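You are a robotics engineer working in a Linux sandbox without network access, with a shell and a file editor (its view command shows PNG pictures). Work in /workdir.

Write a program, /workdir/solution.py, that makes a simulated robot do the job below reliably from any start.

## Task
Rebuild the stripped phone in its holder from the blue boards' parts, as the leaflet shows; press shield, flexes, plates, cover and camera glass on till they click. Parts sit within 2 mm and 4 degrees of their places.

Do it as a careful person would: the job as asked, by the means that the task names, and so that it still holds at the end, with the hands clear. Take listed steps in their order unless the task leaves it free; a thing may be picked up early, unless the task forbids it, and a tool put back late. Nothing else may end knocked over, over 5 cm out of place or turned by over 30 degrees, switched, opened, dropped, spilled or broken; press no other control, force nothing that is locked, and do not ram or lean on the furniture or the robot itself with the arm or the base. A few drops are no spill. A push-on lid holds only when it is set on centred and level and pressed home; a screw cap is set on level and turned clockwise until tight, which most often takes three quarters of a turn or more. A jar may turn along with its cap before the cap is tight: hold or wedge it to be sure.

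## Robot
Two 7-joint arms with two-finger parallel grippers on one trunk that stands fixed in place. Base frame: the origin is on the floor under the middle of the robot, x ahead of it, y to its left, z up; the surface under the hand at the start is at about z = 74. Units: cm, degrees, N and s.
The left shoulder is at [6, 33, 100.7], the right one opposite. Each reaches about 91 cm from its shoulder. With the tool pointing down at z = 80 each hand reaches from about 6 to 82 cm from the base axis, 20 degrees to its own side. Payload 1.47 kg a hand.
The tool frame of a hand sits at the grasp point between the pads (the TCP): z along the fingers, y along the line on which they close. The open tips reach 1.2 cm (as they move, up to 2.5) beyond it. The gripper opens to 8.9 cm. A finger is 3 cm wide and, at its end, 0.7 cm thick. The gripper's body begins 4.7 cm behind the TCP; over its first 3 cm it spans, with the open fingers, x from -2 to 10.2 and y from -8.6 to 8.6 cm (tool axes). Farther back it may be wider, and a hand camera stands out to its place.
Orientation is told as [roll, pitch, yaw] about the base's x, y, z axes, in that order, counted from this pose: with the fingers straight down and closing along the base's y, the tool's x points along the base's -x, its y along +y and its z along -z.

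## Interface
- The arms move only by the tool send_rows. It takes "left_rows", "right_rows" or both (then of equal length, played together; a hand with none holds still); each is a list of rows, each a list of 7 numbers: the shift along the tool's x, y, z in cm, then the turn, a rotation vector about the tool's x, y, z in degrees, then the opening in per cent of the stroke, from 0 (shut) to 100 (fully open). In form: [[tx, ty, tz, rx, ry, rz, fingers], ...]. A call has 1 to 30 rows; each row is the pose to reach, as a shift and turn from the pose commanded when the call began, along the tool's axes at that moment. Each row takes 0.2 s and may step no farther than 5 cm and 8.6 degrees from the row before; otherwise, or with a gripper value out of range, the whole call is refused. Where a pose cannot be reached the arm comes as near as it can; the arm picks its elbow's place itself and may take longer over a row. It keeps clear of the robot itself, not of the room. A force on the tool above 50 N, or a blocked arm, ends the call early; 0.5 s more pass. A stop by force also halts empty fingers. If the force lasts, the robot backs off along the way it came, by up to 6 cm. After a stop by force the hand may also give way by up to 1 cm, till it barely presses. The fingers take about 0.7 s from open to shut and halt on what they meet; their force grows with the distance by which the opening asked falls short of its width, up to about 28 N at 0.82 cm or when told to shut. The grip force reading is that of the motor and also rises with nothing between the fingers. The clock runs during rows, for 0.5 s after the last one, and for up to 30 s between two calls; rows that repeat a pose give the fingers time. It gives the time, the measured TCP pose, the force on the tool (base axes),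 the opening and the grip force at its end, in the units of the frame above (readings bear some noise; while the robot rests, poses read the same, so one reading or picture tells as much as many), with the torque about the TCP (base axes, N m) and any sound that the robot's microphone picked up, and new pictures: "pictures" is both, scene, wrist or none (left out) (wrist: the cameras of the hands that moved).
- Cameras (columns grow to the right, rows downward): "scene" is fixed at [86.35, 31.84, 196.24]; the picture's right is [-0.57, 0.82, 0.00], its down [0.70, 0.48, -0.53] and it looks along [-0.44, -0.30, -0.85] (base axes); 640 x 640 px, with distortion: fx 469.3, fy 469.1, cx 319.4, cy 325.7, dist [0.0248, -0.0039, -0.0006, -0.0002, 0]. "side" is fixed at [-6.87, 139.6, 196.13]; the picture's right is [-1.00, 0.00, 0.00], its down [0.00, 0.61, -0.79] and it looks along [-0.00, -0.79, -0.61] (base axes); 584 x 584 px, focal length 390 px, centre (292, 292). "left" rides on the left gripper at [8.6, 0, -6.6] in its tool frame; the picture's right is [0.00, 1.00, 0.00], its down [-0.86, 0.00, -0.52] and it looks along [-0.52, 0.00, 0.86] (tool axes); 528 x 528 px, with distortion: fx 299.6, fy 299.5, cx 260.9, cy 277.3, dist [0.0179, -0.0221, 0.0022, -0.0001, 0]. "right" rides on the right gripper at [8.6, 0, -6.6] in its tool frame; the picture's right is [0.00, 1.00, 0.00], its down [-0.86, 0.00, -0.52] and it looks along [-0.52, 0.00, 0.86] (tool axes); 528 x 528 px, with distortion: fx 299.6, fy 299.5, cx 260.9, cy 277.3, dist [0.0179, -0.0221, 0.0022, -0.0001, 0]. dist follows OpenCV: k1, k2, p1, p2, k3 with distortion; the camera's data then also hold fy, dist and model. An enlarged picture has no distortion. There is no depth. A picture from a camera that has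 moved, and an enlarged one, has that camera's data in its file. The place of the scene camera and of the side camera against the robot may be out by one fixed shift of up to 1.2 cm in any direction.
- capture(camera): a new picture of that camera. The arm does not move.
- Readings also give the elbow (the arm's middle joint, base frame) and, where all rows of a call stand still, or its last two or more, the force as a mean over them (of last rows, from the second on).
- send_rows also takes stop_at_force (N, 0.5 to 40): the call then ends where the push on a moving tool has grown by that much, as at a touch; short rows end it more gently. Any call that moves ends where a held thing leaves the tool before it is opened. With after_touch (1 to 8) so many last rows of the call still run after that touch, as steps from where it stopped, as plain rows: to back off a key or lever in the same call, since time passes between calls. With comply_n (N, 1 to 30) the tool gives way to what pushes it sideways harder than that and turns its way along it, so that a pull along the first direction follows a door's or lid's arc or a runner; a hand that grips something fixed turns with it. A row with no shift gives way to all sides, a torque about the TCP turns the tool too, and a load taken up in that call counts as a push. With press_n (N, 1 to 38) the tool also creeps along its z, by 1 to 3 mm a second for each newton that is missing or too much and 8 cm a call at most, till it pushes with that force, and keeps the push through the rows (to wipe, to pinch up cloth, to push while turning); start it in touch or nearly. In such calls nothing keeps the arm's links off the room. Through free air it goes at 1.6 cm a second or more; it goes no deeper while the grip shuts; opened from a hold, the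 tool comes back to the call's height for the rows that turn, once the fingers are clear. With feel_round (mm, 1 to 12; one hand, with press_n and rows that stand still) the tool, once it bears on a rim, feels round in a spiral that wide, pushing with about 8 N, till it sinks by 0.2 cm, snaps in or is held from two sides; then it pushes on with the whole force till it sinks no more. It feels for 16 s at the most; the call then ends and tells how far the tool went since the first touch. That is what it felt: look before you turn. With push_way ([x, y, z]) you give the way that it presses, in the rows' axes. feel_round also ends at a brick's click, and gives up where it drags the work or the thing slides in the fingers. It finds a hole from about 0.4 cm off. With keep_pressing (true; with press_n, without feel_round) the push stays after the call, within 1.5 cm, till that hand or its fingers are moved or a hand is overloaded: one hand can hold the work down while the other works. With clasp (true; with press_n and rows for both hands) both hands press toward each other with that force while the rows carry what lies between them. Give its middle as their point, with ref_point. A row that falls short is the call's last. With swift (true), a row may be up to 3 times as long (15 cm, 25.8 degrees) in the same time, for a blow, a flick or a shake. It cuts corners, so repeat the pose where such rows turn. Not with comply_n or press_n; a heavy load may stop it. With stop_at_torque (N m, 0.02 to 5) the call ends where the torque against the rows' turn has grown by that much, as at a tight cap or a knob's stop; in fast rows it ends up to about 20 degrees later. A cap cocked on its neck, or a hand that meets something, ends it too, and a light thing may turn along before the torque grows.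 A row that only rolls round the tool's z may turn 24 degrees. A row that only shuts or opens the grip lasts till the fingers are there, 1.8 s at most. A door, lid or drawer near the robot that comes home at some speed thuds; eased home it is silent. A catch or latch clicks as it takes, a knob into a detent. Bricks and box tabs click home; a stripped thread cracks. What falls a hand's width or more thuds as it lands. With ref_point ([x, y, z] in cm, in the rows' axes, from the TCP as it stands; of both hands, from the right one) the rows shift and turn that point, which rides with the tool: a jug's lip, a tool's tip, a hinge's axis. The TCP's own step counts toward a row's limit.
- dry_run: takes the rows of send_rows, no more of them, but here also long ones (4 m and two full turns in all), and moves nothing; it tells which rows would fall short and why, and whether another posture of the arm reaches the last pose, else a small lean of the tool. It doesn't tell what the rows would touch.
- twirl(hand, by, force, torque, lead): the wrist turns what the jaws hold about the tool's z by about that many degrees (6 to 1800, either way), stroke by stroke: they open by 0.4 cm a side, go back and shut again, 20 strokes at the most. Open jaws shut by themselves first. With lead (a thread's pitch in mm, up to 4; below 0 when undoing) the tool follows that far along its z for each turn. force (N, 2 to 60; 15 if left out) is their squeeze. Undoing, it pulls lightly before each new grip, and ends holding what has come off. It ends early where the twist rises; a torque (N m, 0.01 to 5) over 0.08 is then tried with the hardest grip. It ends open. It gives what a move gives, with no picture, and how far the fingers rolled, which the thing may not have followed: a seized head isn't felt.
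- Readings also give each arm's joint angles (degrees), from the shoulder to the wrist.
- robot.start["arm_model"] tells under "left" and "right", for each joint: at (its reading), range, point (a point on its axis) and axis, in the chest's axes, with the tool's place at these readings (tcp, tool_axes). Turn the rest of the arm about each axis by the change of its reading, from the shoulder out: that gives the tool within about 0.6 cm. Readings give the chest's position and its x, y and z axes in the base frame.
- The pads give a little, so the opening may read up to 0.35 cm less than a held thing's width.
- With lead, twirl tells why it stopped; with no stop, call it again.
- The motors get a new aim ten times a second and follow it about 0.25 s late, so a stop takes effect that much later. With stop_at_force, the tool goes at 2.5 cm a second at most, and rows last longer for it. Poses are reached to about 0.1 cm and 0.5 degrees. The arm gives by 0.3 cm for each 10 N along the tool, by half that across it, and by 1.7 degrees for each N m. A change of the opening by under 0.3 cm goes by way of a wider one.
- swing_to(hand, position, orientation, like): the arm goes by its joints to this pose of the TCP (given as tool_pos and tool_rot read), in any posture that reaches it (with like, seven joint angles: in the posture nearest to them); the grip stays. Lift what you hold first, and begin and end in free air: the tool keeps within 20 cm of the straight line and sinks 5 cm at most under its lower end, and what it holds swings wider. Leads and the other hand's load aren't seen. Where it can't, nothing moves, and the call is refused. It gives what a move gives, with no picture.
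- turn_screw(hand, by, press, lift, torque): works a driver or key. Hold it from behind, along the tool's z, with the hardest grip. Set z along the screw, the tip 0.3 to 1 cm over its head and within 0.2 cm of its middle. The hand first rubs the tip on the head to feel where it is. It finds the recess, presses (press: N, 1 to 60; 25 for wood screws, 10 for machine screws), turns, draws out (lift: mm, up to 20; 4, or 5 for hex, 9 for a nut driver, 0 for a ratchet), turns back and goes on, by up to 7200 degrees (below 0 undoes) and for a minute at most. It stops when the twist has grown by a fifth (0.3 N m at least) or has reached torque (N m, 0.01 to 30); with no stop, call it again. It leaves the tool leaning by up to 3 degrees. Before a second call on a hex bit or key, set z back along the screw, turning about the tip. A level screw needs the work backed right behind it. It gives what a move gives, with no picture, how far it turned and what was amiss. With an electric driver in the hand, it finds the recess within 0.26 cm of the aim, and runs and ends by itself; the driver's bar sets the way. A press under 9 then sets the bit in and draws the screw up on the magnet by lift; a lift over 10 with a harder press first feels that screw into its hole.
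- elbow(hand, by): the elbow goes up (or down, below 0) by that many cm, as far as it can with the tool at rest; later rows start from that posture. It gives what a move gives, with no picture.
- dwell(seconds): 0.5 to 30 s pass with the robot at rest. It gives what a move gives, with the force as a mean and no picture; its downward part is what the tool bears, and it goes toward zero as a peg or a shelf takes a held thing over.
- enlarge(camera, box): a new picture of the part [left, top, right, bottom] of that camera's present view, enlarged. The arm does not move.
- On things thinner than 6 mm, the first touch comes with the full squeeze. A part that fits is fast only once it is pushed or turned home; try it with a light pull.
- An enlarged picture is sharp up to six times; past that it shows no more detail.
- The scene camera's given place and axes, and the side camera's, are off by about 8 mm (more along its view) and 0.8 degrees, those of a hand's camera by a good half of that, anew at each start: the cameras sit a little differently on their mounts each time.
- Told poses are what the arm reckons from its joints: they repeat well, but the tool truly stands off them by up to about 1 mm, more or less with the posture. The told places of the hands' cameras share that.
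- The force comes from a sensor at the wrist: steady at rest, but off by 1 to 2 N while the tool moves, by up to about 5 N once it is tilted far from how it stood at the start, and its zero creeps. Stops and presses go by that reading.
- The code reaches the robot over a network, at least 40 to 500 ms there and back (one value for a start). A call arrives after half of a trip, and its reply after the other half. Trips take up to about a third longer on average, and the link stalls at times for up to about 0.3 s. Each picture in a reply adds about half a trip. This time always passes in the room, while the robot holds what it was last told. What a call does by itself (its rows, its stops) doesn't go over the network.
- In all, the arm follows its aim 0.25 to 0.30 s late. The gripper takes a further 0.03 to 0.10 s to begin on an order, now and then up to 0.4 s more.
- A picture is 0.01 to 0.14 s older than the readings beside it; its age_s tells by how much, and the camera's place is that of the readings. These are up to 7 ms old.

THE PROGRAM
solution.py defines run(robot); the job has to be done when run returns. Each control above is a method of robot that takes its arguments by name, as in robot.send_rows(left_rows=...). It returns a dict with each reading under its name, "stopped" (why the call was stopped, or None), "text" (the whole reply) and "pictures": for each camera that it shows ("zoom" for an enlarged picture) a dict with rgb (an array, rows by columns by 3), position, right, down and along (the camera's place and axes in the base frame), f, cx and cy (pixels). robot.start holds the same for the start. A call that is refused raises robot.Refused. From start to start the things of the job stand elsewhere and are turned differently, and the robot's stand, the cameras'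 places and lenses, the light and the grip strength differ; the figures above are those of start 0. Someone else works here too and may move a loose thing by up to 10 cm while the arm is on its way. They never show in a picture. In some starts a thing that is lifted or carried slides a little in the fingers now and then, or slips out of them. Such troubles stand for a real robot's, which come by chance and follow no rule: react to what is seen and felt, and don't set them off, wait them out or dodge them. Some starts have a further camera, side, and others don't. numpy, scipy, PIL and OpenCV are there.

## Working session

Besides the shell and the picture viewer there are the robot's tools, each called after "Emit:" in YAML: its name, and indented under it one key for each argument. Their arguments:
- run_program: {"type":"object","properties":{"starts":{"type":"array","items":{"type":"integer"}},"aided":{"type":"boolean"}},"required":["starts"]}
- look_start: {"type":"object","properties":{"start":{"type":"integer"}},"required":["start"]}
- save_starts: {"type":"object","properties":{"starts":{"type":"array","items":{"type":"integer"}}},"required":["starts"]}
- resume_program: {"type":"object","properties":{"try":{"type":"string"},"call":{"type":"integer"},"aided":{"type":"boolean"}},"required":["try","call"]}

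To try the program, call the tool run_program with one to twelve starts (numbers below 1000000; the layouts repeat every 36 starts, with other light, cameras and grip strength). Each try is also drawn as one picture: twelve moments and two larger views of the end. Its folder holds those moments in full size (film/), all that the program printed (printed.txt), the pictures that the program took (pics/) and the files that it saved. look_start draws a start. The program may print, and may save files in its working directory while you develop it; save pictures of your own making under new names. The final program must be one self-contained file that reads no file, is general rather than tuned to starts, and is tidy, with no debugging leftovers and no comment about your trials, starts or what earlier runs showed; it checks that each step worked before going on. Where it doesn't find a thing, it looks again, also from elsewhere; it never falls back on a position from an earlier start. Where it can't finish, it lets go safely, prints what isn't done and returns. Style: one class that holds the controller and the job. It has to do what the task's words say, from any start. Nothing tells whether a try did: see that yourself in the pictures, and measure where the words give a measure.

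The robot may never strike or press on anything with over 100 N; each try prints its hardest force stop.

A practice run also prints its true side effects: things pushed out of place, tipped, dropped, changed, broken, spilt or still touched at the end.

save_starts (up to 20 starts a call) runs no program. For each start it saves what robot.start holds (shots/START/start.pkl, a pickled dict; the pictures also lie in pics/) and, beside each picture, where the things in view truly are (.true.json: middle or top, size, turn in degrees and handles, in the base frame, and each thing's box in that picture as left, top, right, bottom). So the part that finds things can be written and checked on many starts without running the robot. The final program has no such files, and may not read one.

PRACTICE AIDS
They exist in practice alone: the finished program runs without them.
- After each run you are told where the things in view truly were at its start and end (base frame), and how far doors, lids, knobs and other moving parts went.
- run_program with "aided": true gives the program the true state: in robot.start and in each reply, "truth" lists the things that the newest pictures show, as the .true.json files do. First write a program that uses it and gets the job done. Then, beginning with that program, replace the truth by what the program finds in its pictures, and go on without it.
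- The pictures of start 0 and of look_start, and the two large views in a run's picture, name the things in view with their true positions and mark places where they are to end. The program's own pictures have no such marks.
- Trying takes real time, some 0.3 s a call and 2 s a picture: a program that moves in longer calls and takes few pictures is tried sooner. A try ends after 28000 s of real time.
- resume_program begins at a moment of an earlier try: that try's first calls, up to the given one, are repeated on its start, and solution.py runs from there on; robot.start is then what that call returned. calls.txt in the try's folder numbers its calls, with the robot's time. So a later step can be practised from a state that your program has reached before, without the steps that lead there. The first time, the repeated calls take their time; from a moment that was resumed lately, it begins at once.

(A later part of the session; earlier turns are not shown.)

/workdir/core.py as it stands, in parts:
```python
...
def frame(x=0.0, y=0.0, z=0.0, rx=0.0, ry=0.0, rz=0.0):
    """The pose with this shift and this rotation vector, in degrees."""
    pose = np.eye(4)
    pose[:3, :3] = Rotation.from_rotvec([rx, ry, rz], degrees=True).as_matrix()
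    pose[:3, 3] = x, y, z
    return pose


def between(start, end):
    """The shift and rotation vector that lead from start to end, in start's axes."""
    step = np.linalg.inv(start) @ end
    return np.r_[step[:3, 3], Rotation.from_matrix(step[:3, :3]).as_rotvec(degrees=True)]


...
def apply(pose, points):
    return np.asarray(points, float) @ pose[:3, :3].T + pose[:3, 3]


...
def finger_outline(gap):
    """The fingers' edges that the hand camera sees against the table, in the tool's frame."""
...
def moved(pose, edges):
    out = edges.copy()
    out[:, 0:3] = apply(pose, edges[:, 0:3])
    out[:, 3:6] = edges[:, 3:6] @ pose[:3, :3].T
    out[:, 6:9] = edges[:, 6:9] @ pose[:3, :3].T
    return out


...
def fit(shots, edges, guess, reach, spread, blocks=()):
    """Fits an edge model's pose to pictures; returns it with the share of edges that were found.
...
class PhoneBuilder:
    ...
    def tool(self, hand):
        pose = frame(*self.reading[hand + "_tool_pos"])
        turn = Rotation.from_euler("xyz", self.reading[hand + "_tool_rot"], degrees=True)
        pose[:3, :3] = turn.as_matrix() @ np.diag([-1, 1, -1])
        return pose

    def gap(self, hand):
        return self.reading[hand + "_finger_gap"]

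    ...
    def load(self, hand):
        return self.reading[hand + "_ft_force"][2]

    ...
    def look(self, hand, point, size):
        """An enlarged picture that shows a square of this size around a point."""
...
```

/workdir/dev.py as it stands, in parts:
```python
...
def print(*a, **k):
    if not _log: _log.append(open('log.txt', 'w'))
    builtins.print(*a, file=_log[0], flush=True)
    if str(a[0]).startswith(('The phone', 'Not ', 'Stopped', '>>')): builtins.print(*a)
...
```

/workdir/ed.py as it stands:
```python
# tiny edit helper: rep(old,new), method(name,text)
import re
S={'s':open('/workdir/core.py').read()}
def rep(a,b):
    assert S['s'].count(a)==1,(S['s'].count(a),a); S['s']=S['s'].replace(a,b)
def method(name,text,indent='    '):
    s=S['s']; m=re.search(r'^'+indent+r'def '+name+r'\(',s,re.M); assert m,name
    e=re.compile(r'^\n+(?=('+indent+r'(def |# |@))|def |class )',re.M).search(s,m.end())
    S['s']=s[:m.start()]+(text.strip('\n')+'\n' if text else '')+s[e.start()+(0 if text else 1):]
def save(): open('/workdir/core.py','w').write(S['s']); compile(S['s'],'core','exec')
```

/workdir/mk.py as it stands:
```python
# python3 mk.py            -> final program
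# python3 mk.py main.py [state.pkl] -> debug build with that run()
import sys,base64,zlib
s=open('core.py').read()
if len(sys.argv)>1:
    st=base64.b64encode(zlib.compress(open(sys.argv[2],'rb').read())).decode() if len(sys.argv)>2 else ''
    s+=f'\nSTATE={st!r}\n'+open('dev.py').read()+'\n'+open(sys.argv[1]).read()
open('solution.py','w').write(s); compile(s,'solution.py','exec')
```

```bash
cd /workdir; sed -n 308,324p core.py; cat > tmp/cal2.py <<'EOF'
import sys,glob,pickle,time; sys.path.insert(0,'/workdir')
from core import *
from multiprocessing import Pool
np.set_printoptions(suppress=True,precision=2,linewidth=200)
def one(d):
    out=[]
    for f in sorted(glob.glob(d+'/f00*_.pkl')):
        try: ss,edges,guess,reach,spread,blocks,pose,q=pickle.load(open(f,'rb'))
        except Exception: continue
        if tuple(reach)!=(1,1,1,0,0,0) or edges.shape[1]<12: continue
        s=ss[0]; shot=Record(**{**s,'image':np.sqrt(s['image'].astype('f4')/255)})
        t=time.time()
        rs=[fit([shot],edges,guess@frame(z=z),(1,1,1,0,0,0),(0.5,0.5,0.5,0.1,0.1,0.4)) for z in (0,-1.5,1.5)]
        out.append((f,q,between(pose,guess),[(round(r[1],2),between(r[0],pose)[:3]) for r in rs],time.time()-t))
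    return out
ds=[d for d in sorted(glob.glob('runs/04[0-6]_*')+glob.glob('runs/03*'))]
seen={}
for d in ds: seen[d.split('_')[1]]=d
with Pool(4) as p: R=sum(p.map(one,list(seen.values())),[])
for f,q,d,rs,t in R: print(f[5:],round(q,2),d,*rs,round(t,1))
print(np.array([r[2] for r in R if r[1]>0.8]).std(0))
EOF
nproc; timeout 500 python3 tmp/cal2.py | cut -c1-220 > tmp/cal2.txt; wc -l tmp/cal2.txt; tail -40 tmp/cal2.txt
```

```text
    return moved(frame(z=-(top + bottom) / 2), np.vstack(edges))


def finger_outline(gap):
    """The fingers' edges that the hand camera sees against the table, in the tool's frame."""
    length, rows = finger_length(gap), []
    c, s = np.cos(np.radians(38.5)), np.sin(np.radians(38.5))
    for side in (-1, 1):
        face, inward = side * (gap / 2 + 0.013), (0, -side, 0)
        rows += [(x, face, length - 0.089, *inward, 1, 0, 0) for x in np.linspace(-1.1, 1.1, 16)]
        rows += [(-1.49, face, length - z, *inward, 0, 0, 1) for z in np.linspace(0.5, 3.0, 16)]
        rows += [(1.142 + 0.4 * c, face + side * y, length - 0.348 + 0.4 * s, c, 0, s, 0, 1, 0)
                 for y in np.linspace(0.2, 0.45, 8)]
        rows += [(1.542, face + side * 0.667, length - z, 0, side, 0, 0, 0, 1) for z in np.linspace(0.5, 1.3, 6)]
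    return np.c_[rows, np.tile([0, 1, 0], (len(rows), 1))]


2
84 tmp/cal2.txt
042_start146/f004_.pkl 1.0 [ 0.33 -0.07  0.6  -0.02 -0.02  0.08] (1.0, array([0., 0., 0.])) (1.0, array([ 0., -0.,  0.])) (0.49, array([-0.26, -0.08, -0.87])) 0.5
043_start147/f001_.pkl 0.89 [-0.6   0.34 -0.22 -0.03 -0.05 -0.63] (0.89, array([0., 0., 0.])) (0.64, array([0.12, 0.06, 0.43])) (0.88, array([ 0.,  0., -0.])) 0.5
043_start147/f004_.pkl 1.0 [-0.39  0.04  0.34 -0.02 -0.   -0.3 ] (1.0, array([0., 0., 0.])) (1.0, array([ 0., -0.,  0.])) (0.34, array([ 0.03,  0.65, -1.1 ])) 0.4
043_start148/f001_.pkl 1.0 [ 0.2   0.43 -0.48 -0.02 -0.    0.15] (1.0, array([0., 0., 0.])) (0.49, array([-0.33,  0.35,  1.28])) (1.0, array([-0.,  0., -0.])) 0.4
043_start148/f004_.pkl 1.0 [ 0.05  0.36 -0.24 -0.03  0.01  0.08] (1.0, array([0., 0., 0.])) (0.65, array([-0.07,  0.04,  0.26])) (1.0, array([ 0.,  0., -0.])) 0.5
043_start149/f001_.pkl 0.99 [ 0.02 -0.15  0.07 -0.02  0.   -0.13] (0.99, array([ 0.,  0., -0.])) (1.0, array([ 0., -0.,  0.])) (0.55, array([-0.17, -0.27, -0.76])) 0.5
043_start149/f004_.pkl 0.98 [-0.13 -0.24 -0.22 -0.01 -0.01 -0.7 ] (0.98, array([ 0., -0.,  0.])) (0.38, array([ 0.05, -0.61,  1.02])) (0.99, array([ 0.,  0., -0.])) 0.5
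043_start150/f001_.pkl 1.0 [ 0.07  0.06 -0.08 -0.01 -0.01 -0.12] (1.0, array([ 0., -0.,  0.])) (0.6, array([-0.06,  0.04,  0.25])) (1.0, array([ 0.,  0., -0.])) 0.4
043_start150/f004_.pkl 0.98 [ 0.11  0.29 -0.99 -0.02 -0.01 -0.39] (0.98, array([ 0., -0.,  0.])) (0.54, array([0.33, 0.05, 1.08])) (0.97, array([-0.,  0., -0.])) 0.5
043_start151/f001_.pkl 0.99 [ 0.48  0.11 -0.38 -0.03  0.01  0.01] (0.99, array([ 0., -0.,  0.])) (0.6, array([-0.1 ,  0.05,  0.33])) (0.99, array([ 0.,  0., -0.])) 0.5
043_start151/f004_.pkl 0.97 [ 0.12  0.22  1.18 -0.02  0.05  0.18] (0.97, array([ 0., -0.,  0.])) (0.97, array([ 0., -0.,  0.])) (0.48, array([-0.8 , -1.03, -3.1 ])) 0.5
043_start152/f001_.pkl 1.0 [-0.18 -0.44  0.43 -0.01 -0.01 -0.23] (1.0, array([ 0., -0.,  0.])) (1.0, array([-0., -0.,  0.])) (0.43, array([ 0.22, -0.35, -0.96])) 0.5
043_start152/f004_.pkl 0.87 [-0.32  0.17  0.13 -0.03 -0.01  0.1 ] (0.87, array([0., 0., 0.])) (0.88, array([ 0., -0.,  0.])) (0.54, array([ 0.24, -0.12, -0.84])) 0.4
043_start153/f001_.pkl 0.93 [ 0.08  0.32  0.06 -0.02  0.03 -0.13] (0.93, array([-0.,  0.,  0.])) (0.93, array([ 0., -0.,  0.])) (0.52, array([-0.38, -0.33, -1.47])) 0.3
043_start153/f004_.pkl 0.92 [ 0.09  0.26  0.35 -0.01  0.02 -0.  ] (0.92, array([0., 0., 0.])) (0.93, array([-0., -0.,  0.])) (0.41, array([-0.7 , -1.11, -3.17])) 0.3
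043_start154/f001_.pkl 1.0 [-0.26 -0.09 -0.36 -0.02  0.02 -0.31] (1.0, array([-0., -0.,  0.])) (0.59, array([0.11, 0.06, 0.38])) (1.0, array([ 0.,  0., -0.])) 0.3
043_start154/f004_.pkl 1.0 [ 0.74  0.   -0.74 -0.02  0.   -0.09] (1.0, array([-0., -0.,  0.])) (0.54, array([-0.25,  0.05,  0.65])) (1.0, array([-0.,  0., -0.])) 0.3
043_start155/f001_.pkl 0.93 [-0.41 -0.07  0.19 -0.02  0.01 -0.29] (0.93, array([-0.,  0., -0.])) (0.93, array([-0., -0.,  0.])) (0.48, array([ 0.25, -0.06, -0.87])) 0.3
043_start155/f004_.pkl 0.99 [ 0.28 -0.35  0.85 -0.02  0.04 -0.12] (0.99, array([ 0.,  0., -0.])) (0.99, array([-0., -0.,  0.])) (0.49, array([ 0.32, -0.43, -1.14])) 0.3
043_start156/f001_.pkl 1.0 [-0.34 -0.21  0.4  -0.02 -0.04 -0.18] (1.0, array([-0.,  0.,  0.])) (1.0, array([-0., -0.,  0.])) (0.42, array([-0.41, -0.48, -1.41])) 0.5
043_start156/f004_.pkl 0.89 [ 0.36 -0.06 -0.01 -0.02  0.01  0.07] (0.89, array([-0.,  0.,  0.])) (0.6, array([-0.09,  0.06,  0.34])) (0.54, array([-0.22, -0.17, -0.83])) 0.3
043_start177/f001_.pkl 0.98 [-0.13  0.1  -0.06 -0.02  0.03 -0.06] (0.98, array([0., 0., 0.])) (0.65, array([-0.07,  0.04,  0.26])) (0.98, array([ 0.,  0., -0.])) 0.3
043_start177/f004_.pkl 1.0 [ 0.28  0.4   0.15 -0.02  0.07  0.64] (1.0, array([0., 0., 0.])) (1.0, array([ 0., -0.,  0.])) (0.37, array([-0.03,  0.49, -0.83])) 0.3
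043_start180/f001_.pkl 1.0 [-0.18  0.28 -0.21 -0.03 -0.03 -0.64] (1.0, array([ 0., -0.,  0.])) (0.52, array([0.17, 0.03, 0.5 ])) (1.0, array([ 0.,  0., -0.])) 0.3
043_start180/f004_.pkl 1.0 [-0.07  0.21  0.16 -0.02 -0.   -0.23] (1.0, array([0., 0., 0.])) (1.0, array([ 0., -0.,  0.])) (0.4, array([ 0.01,  0.49, -0.83])) 0.3
044_start0/f001_.pkl 0.99 [ 0.38 -0.24  0.3  -0.02 -0.01 -0.03] (0.99, array([ 0., -0.,  0.])) (0.99, array([ 0., -0.,  0.])) (0.53, array([ 0.3 , -0.09, -0.84])) 0.3
044_start0/f004_.pkl 1.0 [ 0.21  0.07  0.45 -0.02 -0.02  0.09] (1.0, array([ 0., -0.,  0.])) (1.0, array([ 0., -0.,  0.])) (0.35, array([-0.02,  0.59, -1.  ])) 0.3
044_start13/f001_.pkl 1.0 [ 0.27  0.29  0.45 -0.01  0.04 -0.25] (1.0, array([ 0., -0.,  0.])) (1.0, array([-0., -0.,  0.])) (0.28, array([ 0.03,  0.62, -1.03])) 0.1
044_start13/f004_.pkl 1.0 [-0.17 -0.   -0.05 -0.02 -0.03  0.12] (1.0, array([-0.,  0.,  0.])) (0.6, array([0.06, 0.03, 0.21])) (0.33, array([-0.02,  0.78, -1.33])) 0.1
044_start15/f001_.pkl 1.0 [-0.07  0.67  0.61 -0.03  0.04 -0.1 ] (1.0, array([ 0., -0., -0.])) (1.0, array([-0., -0.,  0.])) (0.49, array([-0.64, -0.91, -2.8 ])) 0.1
044_start15/f004_.pkl 1.0 [ 0.01 -0.23 -0.26 -0.03 -0.01 -0.23] (1.0, array([0., 0., 0.])) (0.33, array([ 0.02, -0.63,  1.02])) (0.49, array([ 0.55, -0.72, -2.24])) 0.1
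044_start16/f001_.pkl 0.97 [-0.09 -0.29  0.82 -0.01  0.05 -0.23] (0.97, array([0., 0., 0.])) (0.97, array([-0., -0.,  0.])) (0.41, array([-0.39, -0.65, -1.6 ])) 0.4
044_start16/f004_.pkl 0.91 [ 0.06 -0.06 -1.12 -0.02  0.    0.14] (0.91, array([ 0., -0., -0.])) (0.32, array([-0.16, -0.53,  1.6 ])) (0.91, array([-0.,  0., -0.])) 0.3
044_start20/f001_.pkl 0.92 [-0.17 -0.07 -0.79 -0.03 -0.03 -0.27] (0.92, array([0., 0., 0.])) (0.26, array([ 0.05, -1.02,  1.62])) (0.91, array([ 0.,  0., -0.])) 0.3
044_start20/f004_.pkl 1.0 [ 0.58  0.15 -0.62 -0.03 -0.   -0.08] (1.0, array([0., 0., 0.])) (0.58, array([-0.28,  0.05,  0.76])) (1.0, array([-0.,  0., -0.])) 0.4
046_start158/f001_.pkl 0.2 [-0.7   1.09  0.38 -0.01 -0.   -0.01] (0.2, array([ 0., -0., -0.])) (1.0, array([ 0.02, -0.96,  1.6 ])) (0.41, array([ 0.71, -2.24, -1.61])) 0.3
046_start158/f002_.pkl 0.33 [ 0.05 -0.12  0.17 -0.    0.    0.49] (0.33, array([ 0.,  0., -0.])) (1.0, array([-0.03, -0.84,  1.43])) (0.27, array([-0.24,  0.4 , -1.29])) 0.3
046_start158/f003_.pkl 0.18 [-0.    0.    0.   -0.   -0.   -0.05] (0.18, array([ 0., -0.,  0.])) (1.0, array([-0.03, -0.85,  1.43])) (0.1, array([ 0.01,  0.6 , -0.84])) 0.3
046_start158/f004_.pkl 0.38 [0.31 0.26 0.99 0.   0.   0.11] (0.38, array([ 0., -0.,  0.])) (1.0, array([-0.34, -1.1 ,  0.44])) (0.2, array([ 0.78, -0.13, -1.95])) 0.3
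[0.28 0.3  0.5  0.01 0.03 0.25]
```

```bash
cd /workdir; cat > tmp/e24.py <<'EOF'
exec(open('/workdir/ed.py').read())
method('calibrate','''
    def calibrate(self, hand):
        """Finds how the camera sits on its mount from the fingers' outline; tells whether it could."""
        shot = self.look(hand, apply(self.tool(hand), [0, 0, 1.2]), self.gap(hand) + 4)
        shot.blocks = []
        edges = moved(np.linalg.inv(self.mount[hand]), finger_outline(self.gap(hand)))
        guesses = [shot.camera @ frame(x, y, z) for x, y in ((0, 0), (1, 0), (-1, 0), (0, 1), (0, -1))
                   for z in (0, -0.9, 0.9, -1.8, 1.8)]
        pose, quality = max((fit([shot], edges, guess, (1, 1, 1, 0, 0, 0), (0.5, 0.5, 0.5, 0.1, 0.1, 0.4))
                             for guess in guesses), key=lambda result: result[1])
        if quality > 0.7:
            self.mount[hand] = self.mount[hand] @ np.linalg.inv(pose) @ shot.camera
        return quality > 0.7
''')
save()
EOF
python3 tmp/e24.py; cat > tmp/cal3.py <<'EOF'
import sys,glob,pickle,time; sys.path.insert(0,'/workdir')
from core import *
from multiprocessing import Pool
np.set_printoptions(suppress=True,precision=3,linewidth=200)
def one(d):
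    out=[]
    for f in sorted(glob.glob(d+'/f00*_.pkl')):
        try: ss,edges,guess,reach,spread,blocks,pose,q=pickle.load(open(f,'rb'))
        except Exception: continue
        if tuple(reach)!=(1,1,1,0,0,0) or edges.shape[1]<12: continue
        s=ss[0]; shot=Record(**{**s,'image':np.sqrt(s['image'].astype('f4')/255)})
        t=time.process_time()
        G=[guess @ frame(x, y, z) for x, y in ((0, 0), (1, 0), (-1, 0), (0, 1), (0, -1)) for z in (0, -0.9, 0.9, -1.8, 1.8)]
        rs=[fit([shot],edges,g,(1,1,1,0,0,0),(0.5,0.5,0.5,0.1,0.1,0.4)) for g in G]
        b=max(rs,key=lambda r:r[1]); wrong=max([r[1] for r in rs if np.linalg.norm(between(r[0],b[0])[:3])>0.06],default=0)
        out.append((f,q,b[1],between(b[0],pose),wrong,time.process_time()-t))
    return out
seen={}
for d in sorted(glob.glob('runs/04[0-6]_*')+glob.glob('runs/03*')): seen[d.split('_')[1]]=d
with Pool(2) as p: R=sum(p.map(one,list(seen.values())),[])
for f,q,b,d,w,t in R: print(f[5:],round(q,2),round(b,2),d,round(w,2),round(t,1))
EOF
OMP_NUM_THREADS=1 timeout 500 python3 tmp/cal3.py
```

```text
044_start12/f001_.pkl 1.0 1.0 [ 0.  0.  0. -0.  0.  0.] 0.6 0.8
044_start12/f004_.pkl 0.92 0.93 [-0.    -0.001  0.002 -0.005  0.    -0.001] 0.54 0.7
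044_start5/f001_.pkl 0.93 0.93 [ 0. -0. -0. -0.  0. -0.] 0.55 0.8
044_start5/f004_.pkl 0.89 0.89 [0. 0. 0. 0. 0. 0.] 0.59 0.8
044_start1/f001_.pkl 0.99 0.99 [ 0.  0. -0.  0. -0.  0.] 0.59 0.8
044_start1/f004_.pkl 0.96 0.96 [-0. -0.  0. -0. -0. -0.] 0.67 0.7
044_start2/f001_.pkl 1.0 1.0 [ 0.  0.  0.  0. -0.  0.] 0.6 0.8
044_start2/f004_.pkl 1.0 1.0 [ 0.  0.  0. -0.  0. -0.] 0.6 0.7
041_start3/f001_.pkl 0.9 0.9 [ 0. -0.  0. -0. -0.  0.] 0.61 0.8
041_start3/f004_.pkl 0.93 0.93 [ 0.  0. -0.  0. -0. -0.] 0.67 0.7
044_start6/f001_.pkl 0.95 0.95 [ 0.  0.  0. -0.  0.  0.] 0.55 0.8
044_start6/f004_.pkl 0.93 0.93 [ 0. -0.  0.  0. -0.  0.] 0.61 0.8
041_start7/f001_.pkl 1.0 1.0 [ 0.  0.  0. -0. -0.  0.] 0.78 0.8
041_start7/f004_.pkl 1.0 1.0 [ 0.  0.  0. -0. -0.  0.] 0.6 0.7
041_start8/f001_.pkl 0.93 0.93 [-0. -0.  0.  0. -0.  0.] 0.63 0.8
041_start8/f004_.pkl 0.87 0.87 [-0. -0.  0. -0. -0. -0.] 0.62 0.7
044_start9/f001_.pkl 1.0 1.0 [ 0.  0.  0.  0. -0. -0.] 0.58 0.7
044_start9/f004_.pkl 1.0 1.0 [ 0. -0.  0. -0.  0. -0.] 0.57 0.8
044_start4/f001_.pkl 1.0 1.0 [ 0.  0. -0. -0. -0.  0.] 0.6 0.8
044_start4/f004_.pkl 0.93 0.93 [-0.  0.  0.  0. -0. -0.] 0.52 0.7
042_start135/f001_.pkl 0.97 0.97 [ 0.  0.  0.  0. -0.  0.] 0.6 0.7
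042_start135/f004_.pkl 0.99 0.99 [-0.  0.  0.  0. -0. -0.] 0.63 0.7
042_start136/f001_.pkl 0.91 0.92 [-0.    -0.     0.001 -0.002  0.    -0.   ] 0.71 0.7
042_start136/f004_.pkl 0.98 0.99 [ 0.    -0.     0.001 -0.002  0.     0.   ] 0.64 0.7
042_start137/f001_.pkl 0.93 0.93 [ 0.  0.  0. -0.  0.  0.] 0.6 0.7
042_start137/f004_.pkl 0.99 0.99 [0. 0. 0. 0. 0. 0.] 0.62 0.8
042_start138/f001_.pkl 1.0 1.0 [ 0.  0.  0. -0. -0. -0.] 0.53 0.8
042_start138/f004_.pkl 0.87 0.87 [ 0. -0.  0.  0.  0. -0.] 0.61 0.7
042_start139/f001_.pkl 0.95 0.95 [-0.  0.  0. -0.  0.  0.] 0.6 0.7
042_start139/f004_.pkl 1.0 1.0 [ 0.  0.  0. -0. -0.  0.] 0.63 0.7
042_start140/f001_.pkl 0.92 0.92 [ 0.  0.  0.  0.  0. -0.] 0.61 0.7
042_start140/f004_.pkl 0.45 0.96 [-0.032 -0.347  0.573 -0.006 -0.01  -0.316] 0.58 0.7
042_start140/f005_.pkl 0.98 0.99 [ 0.002 -0.     0.001 -0.004 -0.008  0.003] 0.52 0.7
042_start141/f001_.pkl 1.0 1.0 [ 0.  0.  0. -0. -0. -0.] 0.61 0.7
042_start141/f004_.pkl 1.0 1.0 [ 0.  0.  0. -0.  0.  0.] 0.6 0.7
042_start142/f001_.pkl 0.93 0.93 [0. 0. 0. 0. 0. 0.] 0.61 0.7
042_start142/f004_.pkl 0.93 0.95 [ 0.002 -0.     0.     0.    -0.008  0.003] 0.6 0.7
042_start143/f001_.pkl 0.9 0.93 [-0.002 -0.     0.001 -0.002  0.009 -0.003] 0.6 0.7
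042_start143/f004_.pkl 0.88 0.88 [ 0. -0.  0.  0.  0.  0.] 0.6 0.7
042_start144/f001_.pkl 0.96 0.97 [-0.     0.001  0.001  0.005 -0.    -0.   ] 0.66 0.8
042_start144/f004_.pkl 0.96 0.97 [ 0.     0.001  0.     0.005 -0.001  0.   ] 0.62 0.8
042_start145/f001_.pkl 1.0 1.0 [ 0. -0. -0.  0. -0.  0.] 0.55 0.8
042_start145/f004_.pkl 0.95 0.95 [ 0.  0.  0.  0. -0.  0.] 0.65 0.8
042_start146/f001_.pkl 1.0 1.0 [ 0.  0.  0.  0. -0.  0.] 0.61 0.7
042_start146/f004_.pkl 1.0 1.0 [ 0.  0.  0.  0.  0. -0.] 0.54 0.7
043_start147/f001_.pkl 0.89 0.89 [ 0.  0.  0. -0.  0.  0.] 0.64 0.8
043_start147/f004_.pkl 1.0 1.0 [0. 0. 0. 0. 0. 0.] 0.62 0.7
043_start148/f001_.pkl 1.0 1.0 [ 0.  0.  0. -0. -0. -0.] 0.61 0.7
043_start148/f004_.pkl 1.0 1.0 [0. 0. 0. 0. 0. 0.] 0.54 0.7
043_start149/f001_.pkl 0.99 1.0 [ 0.    -0.     0.001 -0.002 -0.     0.   ] 0.63 0.7
043_start149/f004_.pkl 0.98 0.99 [ 0.     0.    -0.001  0.002 -0.001 -0.001] 0.65 0.7
043_start150/f001_.pkl 1.0 1.0 [ 0. -0.  0.  0. -0. -0.] 0.61 0.7
043_start150/f004_.pkl 0.98 0.98 [ 0. -0.  0.  0. -0. -0.] 0.6 0.7
043_start151/f001_.pkl 0.99 1.0 [ 0.002  0.     0.     0.    -0.008  0.003] 0.61 0.7
043_start151/f004_.pkl 0.97 0.97 [ 0. -0.  0.  0. -0.  0.] 0.6 0.7
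043_start152/f001_.pkl 1.0 1.0 [ 0. -0.  0. -0.  0. -0.] 0.6 0.7
043_start152/f004_.pkl 0.87 0.88 [ 0.    -0.     0.001 -0.002  0.     0.001] 0.6 0.7
043_start153/f001_.pkl 0.93 0.93 [-0.  0.  0. -0.  0.  0.] 0.62 0.7
043_start153/f004_.pkl 0.92 0.93 [-0.    -0.     0.001 -0.002  0.    -0.001] 0.63 0.7
043_start154/f001_.pkl 1.0 1.0 [-0. -0.  0. -0. -0. -0.] 0.6 0.6
043_start154/f004_.pkl 1.0 1.0 [-0. -0.  0. -0. -0.  0.] 0.62 0.7
043_start155/f001_.pkl 0.93 0.93 [-0.  0. -0. -0. -0.  0.] 0.61 0.7
043_start155/f004_.pkl 0.99 0.99 [ 0.  0. -0.  0.  0.  0.] 0.5 0.7
043_start156/f001_.pkl 1.0 1.0 [-0.  0.  0. -0.  0. -0.] 0.6 0.7
043_start156/f004_.pkl 0.89 0.89 [-0.  0.  0.  0.  0. -0.] 0.61 0.7
043_start177/f001_.pkl 0.98 0.99 [ 0.    -0.     0.001 -0.002 -0.    -0.   ] 0.64 0.7
043_start177/f004_.pkl 1.0 1.0 [0. 0. 0. 0. 0. 0.] 0.67 0.7
043_start180/f001_.pkl 1.0 1.0 [ 0. -0.  0. -0. -0. -0.] 0.7 0.7
043_start180/f004_.pkl 1.0 1.0 [0. 0. 0. 0. 0. 0.] 0.6 0.7
044_start0/f001_.pkl 0.99 0.99 [ 0. -0.  0. -0. -0.  0.] 0.6 0.7
044_start0/f004_.pkl 1.0 1.0 [ 0. -0.  0. -0.  0. -0.] 0.6 0.7
044_start13/f001_.pkl 1.0 1.0 [ 0. -0.  0. -0. -0.  0.] 0.54 0.7
044_start13/f004_.pkl 1.0 1.0 [-0.  0.  0.  0. -0.  0.] 0.63 0.7
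044_start15/f001_.pkl 1.0 1.0 [ 0. -0. -0. -0.  0.  0.] 0.61 0.7
044_start15/f004_.pkl 1.0 1.0 [ 0.  0.  0. -0.  0.  0.] 0.61 0.7
044_start16/f001_.pkl 0.97 0.97 [ 0.  0.  0. -0. -0. -0.] 0.54 0.7
044_start16/f004_.pkl 0.91 0.91 [ 0. -0. -0.  0.  0. -0.] 0.6 0.7
044_start20/f001_.pkl 0.92 0.92 [ 0.  0.  0.  0. -0.  0.] 0.61 0.7
044_start20/f004_.pkl 1.0 1.0 [ 0.  0.  0.  0. -0.  0.] 0.63 0.7
046_start158/f001_.pkl 0.2 1.0 [ 0.021 -0.956  1.602  0.012 -0.055  0.046] 0.47 0.7
046_start158/f002_.pkl 0.33 1.0 [-0.027 -0.841  1.433  0.001 -0.046 -0.439] 0.56 0.7
046_start158/f003_.pkl 0.18 1.0 [-0.028 -0.847  1.434  0.001 -0.049 -0.37 ] 0.41 0.8
046_start158/f004_.pkl 0.38 1.0 [-0.335 -1.104  0.441 -0.002 -0.054 -0.501] 0.55 0.7
```

```bash
cd /workdir; cp core.py core_v14.py; python3 mk.py; cmp core.py solution.py && awk 'length>120' solution.py | wc -l
```

```text
0
```

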